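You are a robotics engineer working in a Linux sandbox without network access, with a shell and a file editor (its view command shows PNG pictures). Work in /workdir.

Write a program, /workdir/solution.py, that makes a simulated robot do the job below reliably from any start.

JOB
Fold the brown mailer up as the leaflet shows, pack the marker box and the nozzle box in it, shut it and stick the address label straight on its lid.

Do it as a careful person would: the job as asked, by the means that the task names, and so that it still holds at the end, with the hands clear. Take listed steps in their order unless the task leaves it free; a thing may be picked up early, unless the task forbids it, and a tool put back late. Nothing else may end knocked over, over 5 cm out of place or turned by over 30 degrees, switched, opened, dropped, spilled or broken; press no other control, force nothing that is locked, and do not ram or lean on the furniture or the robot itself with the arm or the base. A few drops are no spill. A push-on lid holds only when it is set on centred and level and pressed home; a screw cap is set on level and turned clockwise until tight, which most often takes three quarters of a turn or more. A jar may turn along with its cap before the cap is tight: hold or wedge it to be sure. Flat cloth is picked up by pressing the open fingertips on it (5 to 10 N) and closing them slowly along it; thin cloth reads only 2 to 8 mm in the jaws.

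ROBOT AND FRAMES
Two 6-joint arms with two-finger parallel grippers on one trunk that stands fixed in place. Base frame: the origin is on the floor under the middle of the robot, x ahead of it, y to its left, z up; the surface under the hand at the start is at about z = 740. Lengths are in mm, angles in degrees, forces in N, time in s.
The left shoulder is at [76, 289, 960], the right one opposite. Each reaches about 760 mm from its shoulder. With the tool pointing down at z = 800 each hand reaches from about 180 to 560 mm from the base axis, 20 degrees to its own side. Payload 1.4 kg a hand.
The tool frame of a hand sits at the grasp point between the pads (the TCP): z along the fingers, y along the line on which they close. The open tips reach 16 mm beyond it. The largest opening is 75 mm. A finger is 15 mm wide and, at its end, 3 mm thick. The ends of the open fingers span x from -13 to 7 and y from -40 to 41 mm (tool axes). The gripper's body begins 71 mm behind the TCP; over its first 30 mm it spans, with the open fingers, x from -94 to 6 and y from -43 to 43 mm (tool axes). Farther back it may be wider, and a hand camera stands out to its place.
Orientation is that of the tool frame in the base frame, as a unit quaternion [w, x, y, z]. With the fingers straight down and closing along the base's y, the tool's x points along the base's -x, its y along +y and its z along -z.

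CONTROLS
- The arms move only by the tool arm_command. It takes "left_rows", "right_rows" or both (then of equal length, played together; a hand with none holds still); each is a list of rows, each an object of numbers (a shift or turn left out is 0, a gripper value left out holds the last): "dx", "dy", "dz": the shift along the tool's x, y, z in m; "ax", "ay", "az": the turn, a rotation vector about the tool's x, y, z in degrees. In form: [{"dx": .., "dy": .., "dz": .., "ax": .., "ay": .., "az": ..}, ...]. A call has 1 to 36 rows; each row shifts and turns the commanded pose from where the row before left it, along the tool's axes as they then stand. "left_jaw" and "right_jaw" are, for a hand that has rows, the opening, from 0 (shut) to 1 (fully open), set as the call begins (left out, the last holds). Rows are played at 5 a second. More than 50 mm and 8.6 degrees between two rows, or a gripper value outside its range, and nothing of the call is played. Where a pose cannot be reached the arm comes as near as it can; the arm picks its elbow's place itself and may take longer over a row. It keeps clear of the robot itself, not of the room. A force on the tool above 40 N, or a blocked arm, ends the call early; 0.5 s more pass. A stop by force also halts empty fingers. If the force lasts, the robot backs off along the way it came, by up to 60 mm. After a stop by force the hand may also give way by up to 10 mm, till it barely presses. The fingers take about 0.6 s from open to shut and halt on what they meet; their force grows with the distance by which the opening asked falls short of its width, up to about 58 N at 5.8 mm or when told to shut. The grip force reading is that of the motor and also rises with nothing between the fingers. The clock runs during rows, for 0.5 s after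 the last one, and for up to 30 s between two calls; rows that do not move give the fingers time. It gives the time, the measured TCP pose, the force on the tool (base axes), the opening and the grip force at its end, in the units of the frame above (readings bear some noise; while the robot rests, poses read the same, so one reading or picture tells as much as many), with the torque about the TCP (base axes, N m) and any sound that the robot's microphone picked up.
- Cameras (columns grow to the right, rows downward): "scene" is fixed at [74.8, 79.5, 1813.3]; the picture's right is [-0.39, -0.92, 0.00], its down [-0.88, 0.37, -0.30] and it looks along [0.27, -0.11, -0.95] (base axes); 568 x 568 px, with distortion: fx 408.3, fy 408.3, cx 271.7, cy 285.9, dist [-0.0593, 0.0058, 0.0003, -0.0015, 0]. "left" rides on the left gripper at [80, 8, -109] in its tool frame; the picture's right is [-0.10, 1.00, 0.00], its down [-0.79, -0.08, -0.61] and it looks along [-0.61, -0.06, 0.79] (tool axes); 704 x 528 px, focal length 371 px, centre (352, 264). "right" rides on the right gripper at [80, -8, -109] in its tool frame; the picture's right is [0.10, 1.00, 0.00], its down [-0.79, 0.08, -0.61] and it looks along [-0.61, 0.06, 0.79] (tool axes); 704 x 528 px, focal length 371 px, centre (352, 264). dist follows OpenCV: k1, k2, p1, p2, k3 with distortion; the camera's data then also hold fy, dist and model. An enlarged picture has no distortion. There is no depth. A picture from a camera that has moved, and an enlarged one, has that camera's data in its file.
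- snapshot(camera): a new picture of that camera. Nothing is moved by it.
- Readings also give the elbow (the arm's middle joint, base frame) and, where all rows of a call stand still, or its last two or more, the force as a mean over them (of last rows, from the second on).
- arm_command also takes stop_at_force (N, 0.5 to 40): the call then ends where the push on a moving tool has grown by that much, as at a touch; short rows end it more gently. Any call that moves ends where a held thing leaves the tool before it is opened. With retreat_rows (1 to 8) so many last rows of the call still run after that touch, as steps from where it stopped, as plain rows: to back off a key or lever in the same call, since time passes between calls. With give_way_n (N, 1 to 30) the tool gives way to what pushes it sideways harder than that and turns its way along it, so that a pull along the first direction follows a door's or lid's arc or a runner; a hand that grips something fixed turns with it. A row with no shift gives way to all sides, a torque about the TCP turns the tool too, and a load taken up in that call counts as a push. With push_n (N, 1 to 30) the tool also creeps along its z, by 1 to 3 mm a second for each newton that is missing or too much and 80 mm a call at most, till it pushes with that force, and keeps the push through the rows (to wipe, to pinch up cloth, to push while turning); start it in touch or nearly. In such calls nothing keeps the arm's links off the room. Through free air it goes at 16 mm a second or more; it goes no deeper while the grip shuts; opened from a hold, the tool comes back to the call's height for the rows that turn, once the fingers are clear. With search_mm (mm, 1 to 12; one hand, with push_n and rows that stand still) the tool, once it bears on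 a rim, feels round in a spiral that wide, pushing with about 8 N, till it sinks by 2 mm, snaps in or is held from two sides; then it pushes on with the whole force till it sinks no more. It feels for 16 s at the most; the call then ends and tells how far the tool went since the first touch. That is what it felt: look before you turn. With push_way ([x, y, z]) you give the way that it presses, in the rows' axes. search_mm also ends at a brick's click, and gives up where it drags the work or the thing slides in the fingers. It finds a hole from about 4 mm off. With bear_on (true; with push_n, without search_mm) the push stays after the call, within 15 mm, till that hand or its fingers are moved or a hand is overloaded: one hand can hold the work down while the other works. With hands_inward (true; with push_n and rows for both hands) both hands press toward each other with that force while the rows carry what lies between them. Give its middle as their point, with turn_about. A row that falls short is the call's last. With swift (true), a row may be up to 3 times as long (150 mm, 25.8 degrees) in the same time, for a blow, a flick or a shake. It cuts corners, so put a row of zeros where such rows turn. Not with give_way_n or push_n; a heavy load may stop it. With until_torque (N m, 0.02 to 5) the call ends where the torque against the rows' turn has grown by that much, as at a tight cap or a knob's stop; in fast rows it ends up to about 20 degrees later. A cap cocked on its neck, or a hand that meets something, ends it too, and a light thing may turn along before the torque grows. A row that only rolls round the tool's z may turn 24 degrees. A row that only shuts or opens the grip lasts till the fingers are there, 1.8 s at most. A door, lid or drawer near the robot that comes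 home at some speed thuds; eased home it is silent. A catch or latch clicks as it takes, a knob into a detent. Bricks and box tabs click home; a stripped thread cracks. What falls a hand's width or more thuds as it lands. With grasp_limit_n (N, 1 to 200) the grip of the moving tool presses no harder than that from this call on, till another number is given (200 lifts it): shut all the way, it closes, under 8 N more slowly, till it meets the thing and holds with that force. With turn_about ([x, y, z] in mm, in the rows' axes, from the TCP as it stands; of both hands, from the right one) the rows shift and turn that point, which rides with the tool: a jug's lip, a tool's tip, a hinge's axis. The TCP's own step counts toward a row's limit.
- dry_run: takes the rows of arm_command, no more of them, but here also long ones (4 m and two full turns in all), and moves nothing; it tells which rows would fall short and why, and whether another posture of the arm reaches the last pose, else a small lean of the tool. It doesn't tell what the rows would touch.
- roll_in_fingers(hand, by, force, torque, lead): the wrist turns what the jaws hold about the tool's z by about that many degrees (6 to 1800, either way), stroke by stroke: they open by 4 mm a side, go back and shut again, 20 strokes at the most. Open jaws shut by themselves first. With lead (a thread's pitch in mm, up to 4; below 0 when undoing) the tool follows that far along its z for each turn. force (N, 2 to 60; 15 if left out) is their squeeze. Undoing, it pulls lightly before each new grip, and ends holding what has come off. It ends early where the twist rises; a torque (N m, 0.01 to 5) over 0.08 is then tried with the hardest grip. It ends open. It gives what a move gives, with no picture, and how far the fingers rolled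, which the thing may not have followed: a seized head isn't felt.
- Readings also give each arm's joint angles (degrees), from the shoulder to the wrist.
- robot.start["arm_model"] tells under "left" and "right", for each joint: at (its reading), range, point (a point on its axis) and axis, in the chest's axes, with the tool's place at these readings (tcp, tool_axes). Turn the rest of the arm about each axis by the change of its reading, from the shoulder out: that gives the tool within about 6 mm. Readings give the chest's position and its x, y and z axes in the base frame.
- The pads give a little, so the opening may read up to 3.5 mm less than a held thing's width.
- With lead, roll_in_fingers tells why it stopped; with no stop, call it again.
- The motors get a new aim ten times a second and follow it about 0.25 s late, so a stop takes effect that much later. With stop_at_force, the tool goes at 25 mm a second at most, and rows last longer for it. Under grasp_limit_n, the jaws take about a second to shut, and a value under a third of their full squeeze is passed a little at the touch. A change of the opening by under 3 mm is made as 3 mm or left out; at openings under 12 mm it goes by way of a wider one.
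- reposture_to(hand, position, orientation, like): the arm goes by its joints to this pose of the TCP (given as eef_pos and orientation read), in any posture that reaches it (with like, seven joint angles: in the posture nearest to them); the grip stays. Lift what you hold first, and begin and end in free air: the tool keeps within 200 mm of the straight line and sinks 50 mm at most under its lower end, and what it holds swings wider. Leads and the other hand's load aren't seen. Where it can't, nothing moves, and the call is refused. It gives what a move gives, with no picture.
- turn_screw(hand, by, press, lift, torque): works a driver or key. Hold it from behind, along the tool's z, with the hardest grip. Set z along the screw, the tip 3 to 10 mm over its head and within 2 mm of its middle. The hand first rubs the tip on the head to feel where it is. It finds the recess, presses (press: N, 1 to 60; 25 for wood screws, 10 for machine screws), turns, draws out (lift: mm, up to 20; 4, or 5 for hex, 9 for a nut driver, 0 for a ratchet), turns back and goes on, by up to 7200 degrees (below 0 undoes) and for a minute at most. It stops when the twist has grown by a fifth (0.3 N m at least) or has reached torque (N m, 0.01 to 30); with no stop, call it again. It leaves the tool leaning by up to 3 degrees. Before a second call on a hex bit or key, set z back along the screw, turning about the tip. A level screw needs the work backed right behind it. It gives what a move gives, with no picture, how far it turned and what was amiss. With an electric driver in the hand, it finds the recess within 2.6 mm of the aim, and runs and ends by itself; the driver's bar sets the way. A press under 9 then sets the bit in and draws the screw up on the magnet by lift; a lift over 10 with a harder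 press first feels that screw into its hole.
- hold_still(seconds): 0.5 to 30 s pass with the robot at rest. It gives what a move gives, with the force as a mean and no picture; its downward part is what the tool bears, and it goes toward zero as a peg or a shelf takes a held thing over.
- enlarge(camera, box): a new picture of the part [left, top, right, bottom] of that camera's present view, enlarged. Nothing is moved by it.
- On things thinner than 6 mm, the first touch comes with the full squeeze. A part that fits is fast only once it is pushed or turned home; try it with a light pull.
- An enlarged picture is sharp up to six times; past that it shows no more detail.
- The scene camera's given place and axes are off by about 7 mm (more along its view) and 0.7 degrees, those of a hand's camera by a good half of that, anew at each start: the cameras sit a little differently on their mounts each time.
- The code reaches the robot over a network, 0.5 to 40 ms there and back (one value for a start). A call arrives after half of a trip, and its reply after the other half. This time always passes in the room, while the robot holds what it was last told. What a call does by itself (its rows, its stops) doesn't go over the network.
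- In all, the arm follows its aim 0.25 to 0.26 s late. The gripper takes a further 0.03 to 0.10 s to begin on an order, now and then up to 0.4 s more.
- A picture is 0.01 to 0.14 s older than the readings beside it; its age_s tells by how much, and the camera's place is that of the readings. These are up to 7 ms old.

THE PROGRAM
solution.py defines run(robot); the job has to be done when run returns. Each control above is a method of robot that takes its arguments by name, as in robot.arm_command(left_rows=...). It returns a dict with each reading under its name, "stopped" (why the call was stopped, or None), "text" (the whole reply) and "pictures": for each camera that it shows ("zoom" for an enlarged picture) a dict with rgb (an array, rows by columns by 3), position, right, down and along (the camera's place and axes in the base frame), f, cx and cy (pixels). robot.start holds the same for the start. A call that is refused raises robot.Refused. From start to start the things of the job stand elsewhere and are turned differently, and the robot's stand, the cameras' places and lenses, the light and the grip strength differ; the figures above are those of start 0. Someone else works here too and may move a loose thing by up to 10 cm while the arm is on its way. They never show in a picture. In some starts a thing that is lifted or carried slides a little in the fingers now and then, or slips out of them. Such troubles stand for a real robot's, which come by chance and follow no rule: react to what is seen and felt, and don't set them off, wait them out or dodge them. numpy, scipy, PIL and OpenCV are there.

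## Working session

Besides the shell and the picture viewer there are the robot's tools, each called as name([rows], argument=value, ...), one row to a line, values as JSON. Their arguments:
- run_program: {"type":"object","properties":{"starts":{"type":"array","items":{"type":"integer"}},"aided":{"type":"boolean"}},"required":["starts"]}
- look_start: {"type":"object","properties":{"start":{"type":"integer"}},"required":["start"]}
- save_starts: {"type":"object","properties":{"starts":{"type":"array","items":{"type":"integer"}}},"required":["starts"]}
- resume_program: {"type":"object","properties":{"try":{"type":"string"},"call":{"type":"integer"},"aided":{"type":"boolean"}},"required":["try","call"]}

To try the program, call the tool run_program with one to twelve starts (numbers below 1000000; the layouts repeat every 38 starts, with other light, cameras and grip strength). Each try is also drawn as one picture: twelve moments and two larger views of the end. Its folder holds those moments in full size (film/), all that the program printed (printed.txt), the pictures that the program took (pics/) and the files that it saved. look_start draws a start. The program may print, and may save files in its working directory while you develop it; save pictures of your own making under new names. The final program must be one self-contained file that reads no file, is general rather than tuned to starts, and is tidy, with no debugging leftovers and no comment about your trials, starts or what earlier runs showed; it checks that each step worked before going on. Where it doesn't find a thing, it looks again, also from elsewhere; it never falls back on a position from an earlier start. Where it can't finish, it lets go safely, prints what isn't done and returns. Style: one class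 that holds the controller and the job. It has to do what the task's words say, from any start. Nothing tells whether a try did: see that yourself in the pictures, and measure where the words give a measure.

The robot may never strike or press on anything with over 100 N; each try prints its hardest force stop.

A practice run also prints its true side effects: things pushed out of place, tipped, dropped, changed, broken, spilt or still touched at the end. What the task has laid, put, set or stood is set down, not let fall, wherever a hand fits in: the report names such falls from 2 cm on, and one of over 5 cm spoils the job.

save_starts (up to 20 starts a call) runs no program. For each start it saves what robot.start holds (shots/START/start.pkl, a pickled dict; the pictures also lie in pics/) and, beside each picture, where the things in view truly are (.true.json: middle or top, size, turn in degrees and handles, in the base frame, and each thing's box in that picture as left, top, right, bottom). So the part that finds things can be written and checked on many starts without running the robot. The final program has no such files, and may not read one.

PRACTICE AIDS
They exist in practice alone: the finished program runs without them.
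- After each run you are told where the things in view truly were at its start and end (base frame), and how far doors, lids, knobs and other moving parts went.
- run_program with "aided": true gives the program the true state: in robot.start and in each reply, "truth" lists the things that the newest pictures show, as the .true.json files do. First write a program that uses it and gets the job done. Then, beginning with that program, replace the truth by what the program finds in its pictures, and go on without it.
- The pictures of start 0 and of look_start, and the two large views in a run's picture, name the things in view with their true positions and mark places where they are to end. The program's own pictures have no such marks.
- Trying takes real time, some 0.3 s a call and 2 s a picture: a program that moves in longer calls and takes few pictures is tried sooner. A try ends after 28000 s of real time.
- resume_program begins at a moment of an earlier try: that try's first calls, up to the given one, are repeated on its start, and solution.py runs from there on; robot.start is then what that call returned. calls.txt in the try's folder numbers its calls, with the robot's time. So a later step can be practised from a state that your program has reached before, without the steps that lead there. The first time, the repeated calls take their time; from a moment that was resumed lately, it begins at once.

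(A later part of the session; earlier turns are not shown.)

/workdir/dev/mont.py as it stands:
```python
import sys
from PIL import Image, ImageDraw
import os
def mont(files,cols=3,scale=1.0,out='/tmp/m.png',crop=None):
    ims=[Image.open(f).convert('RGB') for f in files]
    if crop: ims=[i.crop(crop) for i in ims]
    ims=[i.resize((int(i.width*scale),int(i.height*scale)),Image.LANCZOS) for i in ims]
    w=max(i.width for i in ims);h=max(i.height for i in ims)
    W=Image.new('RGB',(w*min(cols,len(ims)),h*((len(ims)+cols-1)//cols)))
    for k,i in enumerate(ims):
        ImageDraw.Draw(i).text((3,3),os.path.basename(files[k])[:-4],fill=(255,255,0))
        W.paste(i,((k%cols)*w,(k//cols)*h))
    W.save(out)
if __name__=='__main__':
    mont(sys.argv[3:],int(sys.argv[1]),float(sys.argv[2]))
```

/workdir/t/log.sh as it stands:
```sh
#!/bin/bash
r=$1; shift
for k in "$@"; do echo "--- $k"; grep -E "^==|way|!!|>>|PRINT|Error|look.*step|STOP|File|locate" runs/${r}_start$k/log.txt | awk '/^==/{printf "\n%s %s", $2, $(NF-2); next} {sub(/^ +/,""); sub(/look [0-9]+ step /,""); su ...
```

```bash
cd /workdir; t/log.sh 085 141 166; for k in 134 136 137 140 142 143 144 147 148 151; do tail -n 3 runs/085_start$k/log.txt | cut -c1-150; done
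```

```text
--- 141

55 t=109 | way back_ear right | slr mv0 M(443,1,-117) err (-0,-0,-0.0) 0.88/357 0.89/366 rbe 89/88 lbe 0/?
102 t=181 | way carry (395,0,-90) right right back ear [-0. -1. -0.] 10 | slr mv3 M(395,1,-90) err (1,0,0.7) 0.91/345 0.91/343  rbe 89/?
121 t=203 | way back_ear left | slr mv1 M(395,1,-90) err (1,0,0.7) 0.93/367 0.93/367  lbe 85/?
166 t=272 | way carry (395,45,-115) left left back ear [-0. -1. -0.] 10 | slr mv2 M(395,43,-114) err (-0,0,0.5) 0.94/381 0.93/376  lbe 86/?
186 t=324 | way prise left 10 44 | slr mv7 M(400,44,-117) err (0,0,-0.2) 0.93/383 
228 t=387 | way front_wall left | slr mv0 M(400,44,-117) err (0,-1,0.7) 0.82/458 0.90/456 fw 80/81
262 t=442 | way carry (395,0,-90) left front wall [-1. -0. -0.] 10 | slr mv3 M(392,0,-90) err (1,-0,0.7) 0.82/578 
280 t=465 | way front_ear right right | slr mv1 M(392,0,-90) err (0,-0,0.5) 0.83/542 0.83/542 rfe 84/85
307 t=514 | way front_ear left left | slr mv1 M(391,0,-90) err (0,0,0.7) 0.85/510 0.85/513 lfe 84/85
338 t=564 | way back_wall right | slr mv1 M(390,1,-90) err (-1,-1,0.4) 0.79/437 0.79/438  bw 43/?
406 t=669 | way side_wall left | >> 433 stopped in row 2 (left hand): the held thing left the tool; the commanded pose is now the measured one | >> 446 heard: click, click | slr mv40 M(409,12,-100) err (-1,-0,-0.2) 0.73/267 0.84/305 riw 0/0 rwt 0/0 lwt 87/87 row 0/0 low 90/89 liw 88/91 bw 89/?
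467 t=782 | way side_wall right | >> 492 stopped in row 5 (right hand): the held thing left the tool; the commanded pose is now the measured one | >> 496 stopped in row 2 (right hand): the held thing left the tool; the commanded pose is now the measured one | >> 505 heard: click, click | slr mv2 M(409,13,-100) err (-0,-0,0.1) 0.78/239 0.79/231 rwt 88/88 row 89/89 bw 90/? riw 88/?
524 t=883 | way pack marker box left (1, 10, 0, 0) | locate 526 marker box l mv3 0 err (2,-1,0.0) 0.84/76 0.84/76 | !! 546 the marker box is not where it was | locate 546 marker box l mv0 0 err (-1,-7,-1.0) 0.80/64 | T: the marker box is not where it was. | slr mv9 M(405,15,-98) err (-1,1,0.1) 0.64/191 0.66/242 
561 t=929 | way carry (440,30,-95) left front wall [-1. -0. -0.] 10 | sl mv3 M(437,31,-95) err (-1,0,-0.1) 0.97/222 
578 t=979 | way pack marker box right (1, 10, 0, 0) | !! 580 the marker box has mv| locate 580 marker box r mv45 2 err (16,-0,0.1) 0.16/14 0.65/43 | T: the marker box has moved. | slr mv0 M(437,31,-95) err (-1,0,-0.1) 0.92/271 
592 t=1000 | way carry (395,-165,-90) right front wall [1. 0. 0.] 10 | slr mv4 M(396,-162,-90) err (-1,1,0.7) 0.85/322 
614 t=1055 | way pack marker box left (-1, 20, 0, 0) | !! 616 the marker box is not where it was | locate 616 marker box l mv0 0 err (197,-36,-4.8) 0.14/13 | T: the marker box is not where it was. | slr mv0 M(396,-162,-90) err (-1,1,0.7) 0.82/299 
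627 t=1071 | way carry (395,0,-90) right front wall [1. 0. 0.] 10 | slr mv4 M(396,-2,-90) err (-1,-0,-0.2) 0.70/216 liw 88/93
644 t=1094 | way pack marker box right (1, 40, 0, 0) | !! 646 the marker box is not where it was | locate 646 marker box r mv0 0 err (-160,-1,-5.0) 0.01/1 | T: the marker box is not where it was. | slr mv0 M(396,-2,-90) err (-1,-0,-0.2) 0.69/212 liw 88/93
657 t=1109 | way carry (425,30,-75) left front wall [-1. -0. -0.] 10 | slr mv4 M(423,28,-75) err (-1,0,0.3) 0.84/218 liw 88/93
676 t=1163 | way pack marker box left (-1, 10, 0, 0) | !! 678 the marker box has mv| locate 678 marker box l mv38 13 err (0,-2,0.1) 0.08/7 0.75/48 | T: the marker box has moved. | slr mv0 M(423,28,-75) err (-1,0,0.4) 0.82/245 liw 88/93
691 t=1184 | way carry (395,-165,-90) right front wall [1. 0. 0.] 10 | slr mv2 M(396,-165,-90) err (-1,1,0.1) 0.83/318 
711 t=1238 | way pack marker box left (-1, 20, 0, 0) | !! 713 the marker box is not where it was | locate 713 marker box l mv0 0 err (195,-29,19.0) 0.08/7 | T: the marker box is not where it was. | slr mv0 M(396,-165,-90) err (-1,1,0.1) 0.83/318  | !! 723 six tries to pack the marker box have failed | T: six tries to pack the marker box have failed. | PRINT Not done: pack the marker box, pack the nozzle box, fold the right wing, fold the left wing, crease the tuck flap, shut the 
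--- 166

55 t=106 | way back_ear right | slr mv1 M(371,-131,-76) err (1,-0,0.0) 0.96/508 0.99/524 rbe 91/90 lbe 1/?
103 t=177 | way back_ear left | slr mv1 M(371,-131,-76) err (1,-0,0.0) 0.99/546 0.99/563  lbe 84/?
153 t=251 | way carry (440,-135,-80) right left back ear [-0. -1. -0.] 10 | slr mv5 M(435,-135,-80) err (1,-1,-0.3) 1.00/472 1.00/471  lbe 84/?
172 t=304 | way prise left 10 44 | slr mv6 M(435,-134,-82) err (1,1,-0.2) 0.77/351 fw 33/42
215 t=367 | way front_wall right | slr mv1 M(433,-135,-81) err (1,-1,-0.1) 0.92/432 0.96/556 fw 74/81
248 t=419 | way front_ear right right | !! 264 the right hand missed the right front ear | T: the right hand missed the right front ear. | slr mv1 M(434,-134,-81) err (1,-0,-0.1) 0.95/544 0.96/551 rfe 0/1 fw 74/81 rbe 91/90 lbe 85/?
273 t=450 | way front_ear right right | !! 291 the right hand missed the right front ear | T: the right hand missed the right front ear. | slr mv1 M(434,-135,-81) err (1,-0,-0.1) 0.95/561 0.96/556 rfe 0/1 fw 74/81 rbe 91/90 lbe 85/?
300 t=483 | way front_ear right right | !! 317 the right hand missed the right front ear | T: the right hand missed the right front ear. | slr mv1 M(434,-135,-81) err (1,-0,-0.2) 0.97/573 0.97/572 rfe 0/1 fw 74/81 rbe 91/90 lbe 85/?
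326 t=515 | way front_ear right right | !! 344 the right hand missed the right front ear | T: the right hand missed the right front ear. | slr mv1 M(434,-135,-82) err (1,-0,-0.2) 0.96/553 0.95/561 rfe 0/1 fw 74/81 rbe 91/90 lbe 85/?
353 t=548 | way front_ear right right | !! 373 the right hand missed the right front ear | T: the right hand missed the right front ear. | slr mv1 M(434,-135,-82) err (1,-0,-0.3) 0.96/560 0.96/557 rfe 0/0 fw 74/81 rbe 90/90 lbe 85/?
382 t=583 | way front_ear right right | !! 401 the right hand missed the right front ear | T: the right hand missed the right front ear. | slr mv1 M(434,-136,-82) err (1,-1,-0.3) 0.96/564 0.96/561 rfe 0/1 fw 74/81 rbe 90/90 lbe 85/? | !! 409 six tries to fold the right front ear have failed | T: six tries to fold the right front ear have failed. | PRINT Not done: fold the right front ear, fold the left front ear, raise the back wall, lock the first side wall, lock the second 
== 877 DONE t=1611 real=3557 cpu=230
  label [33.5 -0.4 65. ] 0.0
  PRINT The mailer is folded, packed, shut and labelled.
== 817 DONE t=1350 real=3015 cpu=127
  label [29.9  3.1 65. ] -1.0
  PRINT The mailer is folded, packed, shut and labelled.
== 725 DONE t=1320 real=3027 cpu=125
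  label [25.9  2.7 65. ] -0.0
  PRINT The mailer is folded, packed, shut and labelled.
== 777 DONE t=1310 real=3027 cpu=128
  label [24.8  3.7 65. ] -1.0
  PRINT The mailer is folded, packed, shut and labelled.
== 755 DONE t=1253 real=2942 cpu=134
  label [30.   1.5 65. ] -0.0
  PRINT The mailer is folded, packed, shut and labelled.
== 777 DONE t=1314 real=2946 cpu=212
  label [25.   0.3 65. ] -0.0
  PRINT The mailer is folded, packed, shut and labelled.
== 727 DONE t=1380 real=2936 cpu=148
  label [22.2 -0.1 65. ] 0.0
  PRINT The mailer is folded, packed, shut and labelled.
== 833 DONE t=1413 real=3102 cpu=121
  label [27.   1.4 65. ] 0.0
  PRINT The mailer is folded, packed, shut and labelled.
== 792 DONE t=1318 real=3048 cpu=133
  label [23.9  1.7 65. ] -2.0
  PRINT The mailer is folded, packed, shut and labelled.
== 804 DONE t=1384 real=3096 cpu=187
  label [22.3  1.3 65. ] -1.0
  PRINT The mailer is folded, packed, shut and labelled.
```

```bash
cat /tmp/brute.txt | cut -c1-200 | head -80
```

```text
[ 169. 1018.] {'mailer': (332, -123, -115), 'leaflet': (490, 154, -88), 'label': (389, -442, -107), 'marker box': (311, 197, 180), 'nozzle box': (308, 281, 179), 'board': (307, 237, 180), 'feeder': (3
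 here 10
  ('prise', 'right', 10, 44) (-99, ['-99 the left hand cannot reach [441. -71. 821.] 45', '-54.0 cmd platform prise:117 r', '-52.0 goal platform prise:117 r'])
  ('prise', 'left', 10, 44) (-172, ['-57.0 cmd platform prise:117 l', '-57.0 cmd platform prise:119 l', '-55.0 goal platform prise:117 l'])
  ('prise', 'right', 28, 44) (-202, ['-67.0 cmd platform prise:119 r', '-66.0 cmd platform prise:121 r', '-66.0 goal platform prise:121 r'])
  ('prise', 'left', 28, 44) (-172, ['-57.0 cmd platform prise:117 l', '-57.0 cmd platform prise:119 l', '-55.0 goal platform prise:117 l'])
  ('prise', 'right', 10, 28) (-99, ['-99 the left hand cannot reach [441. -71. 821.] 45', '-42.0 cmd platform prise:117 r', '-40.0 goal platform prise:117 r'])
  ('prise', 'left', 10, 28) (-125, ['-42.0 cmd platform prise:117 l', '-42.0 cmd platform prise:119 l', '-39.0 goal platform prise:117 l'])
  ('prise', 'right', 28, 28) (-162, ['-54.0 cmd platform prise:119 r', '-52.0 goal platform prise:119 r', '-47.0 cmd platform prise:121 r'])
  ('prise', 'left', 28, 28) (-125, ['-42.0 cmd platform prise:117 l', '-42.0 cmd platform prise:119 l', '-39.0 goal platform prise:117 l'])
```

```bash
cd /workdir; sed -n '/^== 524/,/^== 592/p' runs/085_start141/log.txt | cut -c1-200; ls runs/085_start141/ov | sort -n | tr '\n' ' '; python dev/mont.py 3 1 runs/085_start141/ov/526.jpg runs/085_start141/ov/546.jpg runs/085_start141/ov/580.jpg
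```

```text
== 524 pack the marker box t=883 real=2099 cpu=113
  way pack marker box left (1, 10, 0, 0) 0s
  locate 526 marker box l moved 3 0 err (2,-1,0.0) 0.84/76 0.84/76
     527 pack 1292 l at [-389.5   -6.    37.8] lag [-2.5  1.3  1.1] w 74.9 lead 1.1 
     532 pack 1292 l at [-391.4   -5.8   13.3] lag [-0.6  1.2  0.7] w 74.9 lead 0.8 
  grip 533 l 0 -> 47.1 
     534 carry 1325 l at [-391.2   -5.9   57.7] lag [-0.8  1.2  1.3] w 47.1 lead 1.0 
     535 carry 1325 l at [-192.2  -20.8   85.5] lag [-0.4  2.3  2.4] w 47.1 lead 0.9 
  look 538 stow slr moved 0 M(409,13,-100) err (-1,-0,0.0) 0.83/224  0.3s
     539 carry 1325 l at [ -3.4 -10.7  81. ] lag [0.8 0.2 3.9] w 47.1 lead 0.5 
     543 stow 1334 l at [-4.1 -4.5  9.6] lag [ 1.5  4.  -1.8] w 47.1 lead 1.7 
     545 stow 1337 l at [-22.3 -14.3 102.5] lag [-0.3 -0.2  0.4] w 59.0 lead 1.0 
  !! 546 the marker box is not where it was
  locate 546 marker box l moved 0 0 err (-1,-7,-1.0) 0.80/64
  PRINT Trouble while trying to pack the marker box: the marker box is not where it was.
  look 554 step slr moved 9 M(405,15,-98) err (-1,1,0.1) 0.64/191 0.66/242  1.2s
discover 560 mb [404.  17.] -94 (1,-3,4.9)
== 561 pack the marker box t=929 real=2186 cpu=119
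  way carry (440,30,-95) left front wall [-1. -0. -0.] 10 36s
  look 565 take slr moved 1 M(405,15,-97) err (-1,0,0.3) 0.74/179  0.3s
     566 take 981 l at [-46.4 -57.1  43.1] lag [1.4 0.7 0.3] w 28.3 lead 0.7 
  grip 568 l 0 -> 2.9 
     569 carry 993 l at [-43.7 -55.5  43.2] lag [-1.3 -0.9  1.2] w 2.6 lead 0.5 
     570 carry 995 l at [-43.4 -58.2  42.7] lag [-1.6  1.8  1.7] w 2.6 lead 0.7 
     573 lift 602 l at [-53.5 -58.2  97.8] lag [-1.1  1.8  0.7] w 23.7 lead 0.9 
  look 577 step sl moved 3 M(437,31,-95) err (-1,0,-0.1) 0.97/222  0.2s
== 578 pack the marker box t=979 real=2310 cpu=155
  way pack marker box right (1, 10, 0, 0) 0s
  !! 580 the marker box has moved
  locate 580 marker box r moved 45 2 err (16,-0,0.1) 0.16/14 0.65/43
  PRINT Trouble while trying to pack the marker box: the marker box has moved.
     581 lift 602 r at [ 52.9 -32.5 122.8] lag [-0.2  0.2  1.2] w 74.6 lead 1.0 
  look 585 step slr moved 0 M(437,31,-95) err (-1,0,-0.1) 0.92/271  0.3s
discover 591 mb [432.  33.] -96 (0,2,0.2)
== 592 pack the marker box t=1000 real=2356 cpu=160
5.jpg 5.pkl 54.jpg 54.pkl 60.jpg 60.pkl 65.jpg 65.pkl 82.jpg 82.pkl 101.jpg 101.pkl 106.jpg 106.pkl 120.jpg 120.pkl 126.jpg 126.pkl 131.jpg 131.pkl 148.jpg 148.pkl 165.jpg 165.pkl 170.jpg 170.pkl 185.jpg 185.pkl 191.jpg 191.pkl 211.jpg 211.pkl 227.jpg 227.pkl 233.jpg 233.pkl 242.jpg 242.pkl 261.jpg 261.pkl 266.jpg 266.pkl 279.jpg 279.pkl 284.jpg 284.pkl 291.jpg 291.pkl 306.jpg 306.pkl 311.jpg 311.pkl 319.jpg 319.pkl 337.jpg 337.pkl 342.jpg 342.pkl 349.jpg 349.pkl 363.jpg 363.pkl 367.jpg 367.pkl 379.jpg 379.pkl 383.jpg 383.pkl 397.jpg 397.pkl 405.jpg 405.pkl 410.jpg 410.pkl 466.jpg 466.pkl 471.jpg 471.pkl 523.jpg 523.pkl 526.jpg 526.pkl 538.jpg 538.pkl 546.jpg 546.pkl 554.jpg 554.pkl 560.jpg 560.pkl 565.jpg 565.pkl 577.jpg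 577.pkl 580.jpg 580.pkl 585.jpg 585.pkl 591.jpg 591.pkl 596.jpg 596.pkl 613.jpg 613.pkl 616.jpg 616.pkl 620.jpg 620.pkl 626.jpg 626.pkl 631.jpg 631.pkl 643.jpg 643.pkl 646.jpg 646.pkl 650.jpg 650.pkl 656.jpg 656.pkl 661.jpg 661.pkl 675.jpg 675.pkl 678.jpg 678.pkl 684.jpg 684.pkl 690.jpg 690.pkl 695.jpg 695.pkl 710.jpg 710.pkl 713.jpg 713.pkl 717.jpg 717.pkl 723.jpg 723.pkl 
```

```bash
cd /workdir; sed -n '/^== 215/,/^== 300/p' runs/085_start166/log.txt | cut -c1-200; sed -n 1,140p w/geo.py
```

```text
== 215 raise the front wall t=367 real=868 cpu=82
  way front_wall right 0s
  look 220 hold slr moved 1 M(434,-134,-81) err (2,0,-0.1) 0.82/253 fw 33/42 0.2s
     221 hold 965 l at [-15.9  34.1  11.5] lag [0.9 0.9 0.5] w 15.6 lead 0.9 
     222 hold 967 l at [-21.3  34.    0.4] lag [6.3 1.  3.6] w 15.6 lead 7.3 
  look 225 fold slr moved 0 M(434,-134,-81) err (2,0,-0.0) 0.71/212 fw 33/42 0.2s
     226 fold 1083 r at [  67.9 -126.2   22.1] lag [0.1 5.4 1.2] w 0.0 lead 1.2 
     231 fold 1085 r at [ 68.2 -77.2  51.1] lag [ -0.2 -16.3 -11.4] w 0.0 lead 2.5 
     232 fold 1088 r at [ 68.9 -65.3  58.1] lag [ -0.9 -10.9  -8.7] w 0.0 lead 5.3 
     233 fold 1088 r at [ 69.1 -67.2  50.6] lag [-1.1  3.7  2.2] w 0.0 lead 3.4 
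     234 fold 1088 r at [ 69.3 -55.9  49.4] lag [-1.3  5.6  3.6] w 0.0 lead 4.8 
     235 fold 1088 r at [ 69.7 -41.2  46.6] lag [-1.7  3.8  3.1] w 0.0 lead 3.7 
     236 fold 1088 r at [ 69.6 -30.   41.3] lag [-1.6  4.2  2.2] w 0.0 lead 2.2 
     237 fold 1088 r at [ 69.6 -21.9  34. ] lag [-1.6  5.6  0.4] w 0.0 lead 2.1 
     239 fold 1092 r at [ 67.4 -88.2  90.3] lag [ 0.6  2.4 -1.6] w 0.0 lead 0.6 
     240 lift 602 l at [-40.2  43.4  55.8] lag [-0.3  1.   1.7] w 15.6 lead 0.9 
  look 247 step slr moved 1 M(433,-135,-81) err (1,-1,-0.1) 0.92/432 0.96/556 fw 74/81 0.4s
== 248 fold the right front ear t=419 real=1009 cpu=84
  way front_ear right right 0s
  look 252 hold slr moved 1 M(434,-134,-81) err (0,0,-0.1) 0.97/659 fw 74/81 0.2s
     253 hold 965 l at [-164.6    4.7   10.8] lag [-0.4  0.3  1.2] w 74.9 lead 0.8 
     254 hold 967 l at [-169.1    2.1   -0. ] lag [4.1 2.9 4. ] w 74.9 lead 5.4 
  look 258 front_ear slr moved 1 M(434,-134,-81) err (0,-0,0.0) 0.95/528 fw 74/81 0.2s
     259 front_ear 1119 r at [117.8 -49.2  51.2] lag [  0.1 -17.6 -13.3] w 32.4 lead 2.5 
  grip 264 r 0 -> 0.0 
  !! 264 the right hand missed the right front ear
  PRINT Trouble while trying to fold the right front ear: the right hand missed the right front ear.
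     265 lift 602 r at [118.5 -78.6  97.2] lag [-0.6  0.7 -0.3] w 0.0 lead 0.6 
     266 lift 602 l at [-189.9    4.5   56.6] lag [0.9 1.6 2.4] w 74.9 lead 0.9 
  look 272 step slr moved 1 M(434,-134,-81) err (1,-0,-0.1) 0.95/544 0.96/551 rfe 0/1 fw 74/81 rbe 91/90 lbe 85/? 0.8s
== 273 fold the right front ear t=450 real=1080 cpu=85
  way front_ear right right 0s
  look 277 hold slr moved 1 M(434,-134,-81) err (0,0,-0.1) 0.96/650 fw 74/81 0.2s
     278 hold 965 l at [-166.9    2.7   11.5] lag [1.9 2.3 0.5] w 74.9 lead 1.1 
     281 hold 967 l at [-171.     2.2   -0. ] lag [6.  2.8 4. ] w 74.9 lead 5.5 
  look 285 front_ear slr moved 1 M(434,-134,-81) err (0,-0,0.0) 0.95/546 fw 74/81 0.2s
     286 front_ear 1119 r at [116.8 -47.2  50.8] lag [  1.1 -19.6 -12.8] w 32.0 lead 2.4 
  grip 291 r 0 -> 0.0 
  !! 291 the right hand missed the right front ear
  PRINT Trouble while trying to fold the right front ear: the right hand missed the right front ear.
     292 lift 602 r at [118.9 -79.4  97.8] lag [-1.   1.4 -0.9] w 0.0 lead 0.5 
     293 lift 602 l at [-189.4    5.5   56.3] lag [0.5 0.6 2.7] w 74.9 lead 1.2 
  look 299 step slr moved 1 M(434,-135,-81) err (1,-0,-0.1) 0.95/561 0.96/556 rfe 0/1 fw 74/81 rbe 91/90 lbe 85/? 0.8s
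== 300 fold the right front ear t=483 real=1142 cpu=87
import copy
import re
from collections import Counter
from itertools import islice, product
from types import SimpleNamespace

import cv2
import numpy as np
from scipy.ndimage import map_coordinates
from scipy.spatial.transform import Rotation

X, Y, Z = np.eye(3)
O = np.zeros(3)
FREE = np.zeros(6)                               # no force and no moment
HANDS = ('left', 'right')
SIDE = {'left': -1, 'right': 1}
OTHER = {'left': 'right', 'right': 'left'}
TABLE = 740.
MID = 1.4                                        # half the card's thickness
STIFF = np.array([80, 80, 80, 10, 10, 10.])      # joint stiffness, N m / rad
DEAD = np.array([.39, .75, .55, .38, .38, .36])  # how far the joints lag by friction and play, degrees
PLAY = np.array([.15, 0, 0, 0, 0, 0])            # the part of that lag which the readings do not show
LEAD = 11.5, 115                                 # an arm counts as blocked if a joint, or its tool, is led by much more
HOME = np.array([0, 30, 90, 40, 90, 0.])


# ---- geometry (mm, degrees)

def unit(v):
    v = np.asarray(v, float)
    return v / np.linalg.norm(v, axis=-1, keepdims=True)


def rot(v):
    """Rotation matrix of a rotation vector."""
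    return cv2.Rodrigues(np.radians(np.asarray(v, float)))[0]


def rotvec(R):
    return np.degrees(Rotation.from_matrix(R).as_rotvec())


def pose(p, R=np.eye(3)):
    M = np.eye(4)
    M[:3, :3], M[:3, 3] = R, p
    return M


def nudge(d):
    """The pose of a shift d[:3] and a turn d[3:6]."""
    return pose(d[:3], rot(d[3:6]))


def flat(x, y, yaw, z=TABLE):
    return pose([x, y, z], rot(Z * yaw))


def yaw_of(M):
    return np.degrees(np.arctan2(M[1, 0], M[0, 0]))


def inv(M):
    return pose(-M[:3, 3] @ M[:3, :3], M[:3, :3].T)


def put(M, P):
    """Points P of the frame M, in that frame's parent."""
    return np.asarray(P, float) @ M[:3, :3].T + M[:3, 3]


def between(A, B, t):
    return pose(A[:3, 3] + (B[:3, 3] - A[:3, 3]) * t, A[:3, :3] @ rot(t * rotvec(A[:3, :3].T @ B[:3, :3])))


def gap(A, B):
    return np.linalg.norm(A[:3, 3] - B[:3, 3]), np.linalg.norm(rotvec(A[:3, :3].T @ B[:3, :3]))


def frame(z, x):
    z = unit(z)
    x = unit(x - z * (x @ z))
    return np.c_[x, np.cross(z, x), z]


def tilt(camera, *leans):
    """Fingers down with the camera toward `camera`, then swung (toward, degrees) by each lean in turn."""
    R = frame(-Z, camera)
    for toward, degrees in leans:
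        R = rot(unit(np.cross(-Z, toward)) * degrees) @ R
    return R


def heading(degrees):
    return rot(Z * degrees) @ X


def swung(u, angle, along, inward=0.):
    """A vector in a flap that points along u when flat and is raised by `angle`."""
    c, s = np.cos(np.radians(angle)), np.sin(np.radians(angle))
    return along * (u * c + Z * s) + inward * (Z * c - u * s)


def box_gap(centres, radii, box):
    """Least distance from spheres (last axis) to a box given as (pose, half sizes)."""
    M, half = box
    d = np.abs((centres - M[:3, 3]) @ M[:3, :3]) - half
    return (np.linalg.norm(np.maximum(d, 0), axis=-1) + np.minimum(d.max(-1), 0) - radii).min(-1)


# ---- an arm; its tool frame is taken at the fingertips

TIP = pose([0, 0, 16.])
FINGER_ENDS = np.array([[5.7, -39.5, -1.3], [5.7, 39.5, -1.3]])
FINGERS = slice(13, 29)                          # among the spheres of bulk()
PLATFORM = pose([0, 0, 820]), np.array([163, 440, 75])


def arm_of(model, chest):
    used = [0, 1, 3, 4, 5, 6]
    points = put(chest, np.array(model['point'])[used])
    axes = unit(model['axis'][:2] + model['axis'][3:]) @ chest[:3, :3].T
    U, _, V = np.linalg.svd(np.array(model['tool_axes']).T)
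    twists = np.zeros((6, 4, 4))
    for W, p, a in zip(twists, points, axes):
        W[:3, :3], W[:3, 3] = np.cross(np.eye(3), a), np.cross(p, a)
    return SimpleNamespace(zero=np.array(model['at'])[used], range=np.array(model['range'])[used], points=points,
                           axes=axes, twists=twists, tool=chest @ pose(model['tcp'], U @ V) @ TIP)


def chain(arm, q):
    """Tool pose, and a point and the direction of each joint's axis; q may hold many postures."""
    a = np.radians(q - arm.zero)[..., None, None]
    M = np.eye(4) + np.sin(a) * arm.twists + (1 - np.cos(a)) * (arm.twists @ arm.twists)
    for i in range(1, 6):
        M[..., i, :, :] = M[..., i - 1, :, :] @ M[..., i, :, :]
    R = M[..., :3, :3]
    return M[..., 5, :, :] @ arm.tool, (R @ arm.points[..., None])[..., 0] + M[..., :3, 3], (R @ arm.axes[..., None])[..., 0]


def fk(arm, q):
```

View /tmp/m.png

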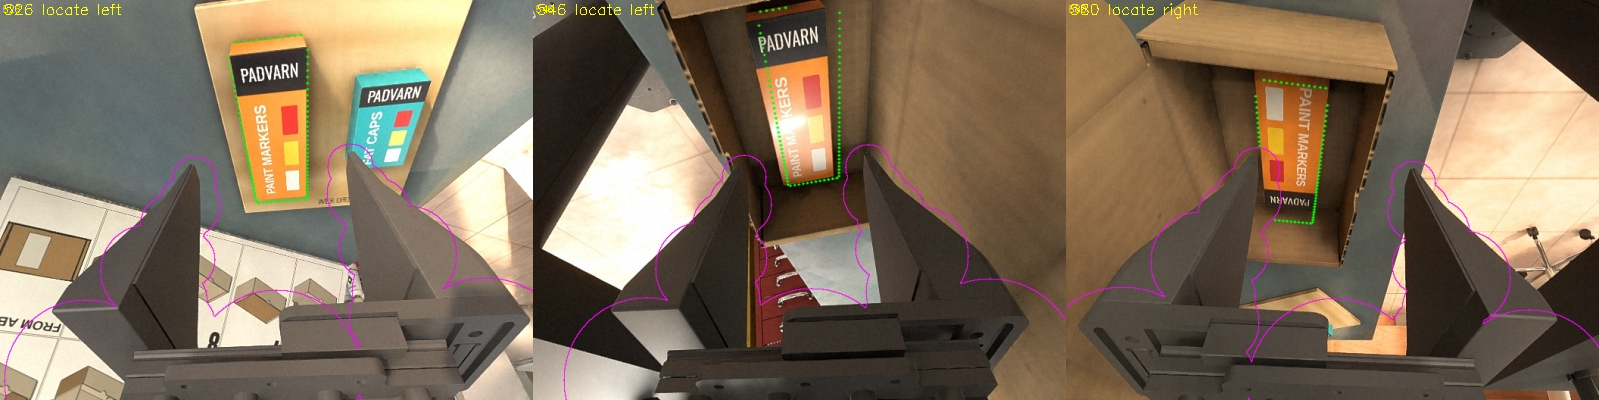

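```bash
cd /workdir; sed -n 140,309p w/geo.py
```

```text
def fk(arm, q):
    return chain(arm, q)[0]


def ik(arm, G, q, margin=4):
    """The posture nearest to q for the tool pose G, and how far it falls short."""
    weight = np.array([1, 1, 1, 3, 3, 3.])
    for _ in range(50):
        M, P, A = chain(arm, q)
        e = np.r_[G[:3, 3] - M[:3, 3], rotvec(G[:3, :3] @ M[:3, :3].T)] * weight
        if np.abs(e).max() < .03:
            break
        J = np.r_[np.radians(np.cross(A, M[:3, 3] - P)).T, A.T] * weight[:, None]
        step = np.linalg.solve(J.T @ J + .1 * np.eye(6), J.T @ e)
        last, q = q, np.clip(q + step * min(1, 20 / np.abs(step).max()), arm.range[:, 0] + margin, arm.range[:, 1] - margin)
        if np.abs(q - last).max() < 1e-3:
            break
    return q, np.linalg.norm(e)


def yielding(arm, q, load):
    """How far the soft joints give way under a force and moment (N, N mm) at the fingertips, and that as a share of LEAD."""
    M, P, A = chain(arm, q)
    levers = np.cross(A, M[:3, 3] - P)
    give = (levers @ load[:3] + A @ load[3:]) / 1000 / STIFF
    return np.degrees(give), max(np.degrees(np.abs(give).max()) / LEAD[0], np.linalg.norm(give @ levers) / LEAD[1])


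def bulk(arm, q, jaw):
    """Centres and radii of spheres that fill the hand, the wrist, the forearm and the upper arm."""
    M, P, A = chain(arm, q)
    wide = max(33, jaw / 2 + 17)
    hand = [(x, y, -92, 16) for x in (-78, -44, -10) for y in (-wide, 0, wide)]
    hand += [(-44, 0, -130, 33), (-44, 0, -170, 35), (85, 0, -133, 22), (45, 0, -115, 12)]
    finger = ((0, 1, -6, 6), (-6, 2, -20, 9), (-2, 4, -38, 8), (-23, 4, -38, 8),
              (-5, 9, -58, 11), (-26, 9, -58, 11), (-45, 9, -58, 11), (-70, 12, -70, 13))
    hand = np.array(hand + [(x, g * (jaw / 2 + y), z, r) for g in (-1, 1) for x, y, z, r in finger], float)
    shoulder, elbow, wrist = P[..., 1:2, :], P[..., 2:3, :], P[..., 3:4, :]
    motor = A[..., 4:5, :] * np.sign(arm.axes[4] @ (arm.points[4] - arm.points[5]))
    steps = np.linspace(0, 1, 5)[:, None]
    centres = [hand[:, :3] @ np.swapaxes(M[..., :3, :3], -1, -2) + M[..., None, :3, 3], P[..., 4:5, :] + motor * np.array([[12], [40]]),
               wrist + (elbow - wrist) * steps, elbow + (shoulder - elbow) * steps[1:4]]
    return np.concatenate(centres, -2), np.r_[hand[:, 3], 36, 36, 45, 40, 40, 45, 50, 45, 40, 40]


# ---- the things

def slab(outline, low, high, step=5):
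    """A flat body: its corners, its bounding box, and points along its lower and upper rim with their directions."""
    corners = np.array([[(x, y, z) for x, y in outline] for z in (low, high)], float)
    sides = np.roll(corners[0], -1, 0) - corners[0]
    counts = (np.linalg.norm(sides, axis=1) / step).astype(int)
    rim = np.array([a + side * (i + .5) / n for a, side, n in zip(corners[0], sides, counts) for i in range(n)])
    least, most = corners.min((0, 1)), corners.max((0, 1))
    return SimpleNamespace(corners=corners.reshape(-1, 3), centre=pose((least + most) / 2), half=(most - least) / 2,
                           rim=np.array([rim, rim + (high - low) * Z]), along=np.repeat(unit(sides), counts, 0))


def block(x, y, z, step=4):
    return slab([(x / 2, -y / 2), (x / 2, y / 2), (-x / 2, y / 2), (-x / 2, -y / 2)], -z / 2, z / 2, step)


def blank():
    """The mailer's panels. X runs to the right and Y toward the lid, from the middle of the bottom's underside."""
    def panel(parent, hinge, out, outline):
        return SimpleNamespace(parent=parent, out=out, hinge=out * hinge + MID * Z, **vars(slab(outline, 0, 2 * MID)))

    def whole(half):
        return half + [(-x, y) for x, y in half[::-1]]

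    panels = {'bottom': panel(None, 0, X, whole([(93.2, -56.4), (93.2, 56.4)])),
              'front wall': panel('bottom', 56.4, -Y, whole([(3, -111), (9, -115), (12, -121.2), (89.9, -121.2), (89.9, -56.4)])),
              'back wall': panel('bottom', 56.4, Y, whole([(89.9, 56.4), (89.9, 121.5)])),
              'lid': panel('back wall', 121.5, Y, whole([(82.3, 121.5), (82.3, 231)])),
              'tuck flap': panel('lid', 231, Y, whole([(77.5, 231), (77.5, 272), (75.5, 280), (72, 285), (65, 290), (57, 291)]))}
    ear = [(89.9, 59.5), (138, 59.5), (142, 64), (142, 103), (117, 117.5), (89.9, 119)]
    inner = [(228, 17), (230.7, 21), (230.7, 38), (228, 42), (228, 51), (165.1, 53.7)]
    sides = {'front ear': ('front wall', 89.9, [(x, -y) for x, y in ear]),
             'back ear': ('back wall', 89.9, ear),
             'outer wall': ('bottom', 93.2, [(93.2, -57.3), (158.3, -57.3), (158.3, 57.3), (93.2, 57.3)]),
             'wall top': ('outer wall', 158.3, [(158.3, -54), (165.1, -53.7), (165.1, 53.7), (158.3, 54)]),
             'inner wall': ('wall top', 165.1, inner + [(x, -y) for x, y in inner[::-1]]),
             'wing': ('lid', 82.3, [(82.3, 125), (96, 128), (108, 135), (120, 146), (129, 157), (138, 171), (138, 205), (82.3, 225.5)])}
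    for side, g in SIDE.items():
        for name, (parent, hinge, outline) in sides.items():
            parent = f'{side} {parent}' if parent in sides else parent
            panels[f'{side} {name}'] = panel(parent, hinge, g * X, [(g * x, y) for x, y in outline])
    return panels


PANELS = blank()
SPOT = np.array([22, 0, 66.5])                   # where the label goes, in the mailer's frame
BOXES = ('marker box', 'nozzle box')
# Each other thing: the height of its frame, and its bodies in that frame.
SHAPES = {'marker box': (TABLE + 18, [(np.eye(4), block(135, 48, 20))]),
          'nozzle box': (TABLE + 18, [(np.eye(4), block(75, 46, 20))]),
          'board': (TABLE + 4, [(np.eye(4), block(220, 170, 8))]),
          'label': (TABLE + 75, [(np.eye(4), block(50, 85, .2, 2))]),
          'feeder': (TABLE + 75, [(pose([0, 41, -38]), block(120, 118, 74))]),
          'leaflet': (TABLE, [(pose([0, 80, 133], rot(X * 59)), block(420, 310, 4, 12)), (pose([0, 95, 2]), block(420, 190, 4, 12))])}


def folded(M, angles):
    """The frame of each panel, for a mailer at M with these hinge angles."""
    frames = {None: M}
    for name, panel in PANELS.items():
        R = rot(np.array([panel.out[1], -panel.out[0], 0]) * angles.get(name, 0))
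        frames[name] = frames[panel.parent] @ pose(panel.hinge - R @ panel.hinge, R)
    del frames[None]
    return frames


def bodies(name, M, angles=None):
    """The (frame, slab) pairs that make up a thing at M."""
    if name == 'mailer':
        return [(F, PANELS[n]) for n, F in folded(M, angles).items()]
    return [(M @ F, body) for F, body in SHAPES[name][1]]


def corners_of(parts):
    return np.concatenate([put(F, body.corners) for F, body in parts])


def rims_of(parts):
    return np.concatenate([put(F, body.rim) for F, body in parts], 1)


# ---- pictures

def project(view, P):
    """Pixels of points, and pixels per mm at each."""
    Q = (P - view.C[:3, 3]) @ view.C[:3, :3]
    scale = view.f / np.maximum(Q[..., 2], 10)
    return Q[..., :2] * scale[..., None] + view.centre, scale


def sample(image, u, outside=0):
    return map_coordinates(image, [u[..., 1], u[..., 0]], order=1, cval=outside)


def silhouette(shape, parts, pixels):
    mask = np.zeros(shape, 'u1')
    for F, body in parts:
        hull = cv2.convexHull((np.clip(pixels(put(F, body.corners)), -2e4, 2e4) * 8).round().astype('i4'))
        cv2.fillConvexPoly(mask, hull, 1, shift=3)
    return mask


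def likeness(rgb, name, scale=0):
    """How much each pixel looks like the thing: about 1 on it, 0 round it. A box's black end counts if the pixels per mm are given."""
    r, g, b = cv2.GaussianBlur(rgb.astype('f4'), (0, 0), .8).transpose(2, 0, 1)
    light, pale = r + g + b + 40, np.minimum(np.minimum(r, g), b) - 90
    red, yellow = (r - g) / light, (g - b) / light
    if name in ('mailer', 'board'):
        return np.clip(np.minimum(red + yellow, 4 * yellow + .06) / .16, -.6, 1.25)
    if name == 'label':
        return np.clip(pale / 110, -.3, 1.3)
    if name == 'leaflet':
        red -= np.clip(np.percentile(np.r_[red[pale > 60], 0], 15), -.015, 0)
        return np.clip(pale / 50, 0, 1) * np.clip(np.minimum(2.2 - red / .022, 1.2 + red / .012), 0, 1)
    orange = np.min([(red + yellow - .21) / .07, (red - .07) / .04, (yellow - .06) / .06, (r - b - 70) / 30], 0)
    colour = orange if name == 'marker box' else (-red - .07) / .07
    if not scale:
        return np.clip(colour, 0, 1)

    def closed(image, size):
        return cv2.morphologyEx(image, cv2.MORPH_CLOSE, np.ones((int(size * min(scale, 4)) | 1,) * 2, 'u1'))

    black = np.minimum((.85 - light / closed(light, 32)) / .22, (.13 - red - yellow) / .05)
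    return closed(np.clip(np.maximum(colour, black), 0, 1), 11)
```

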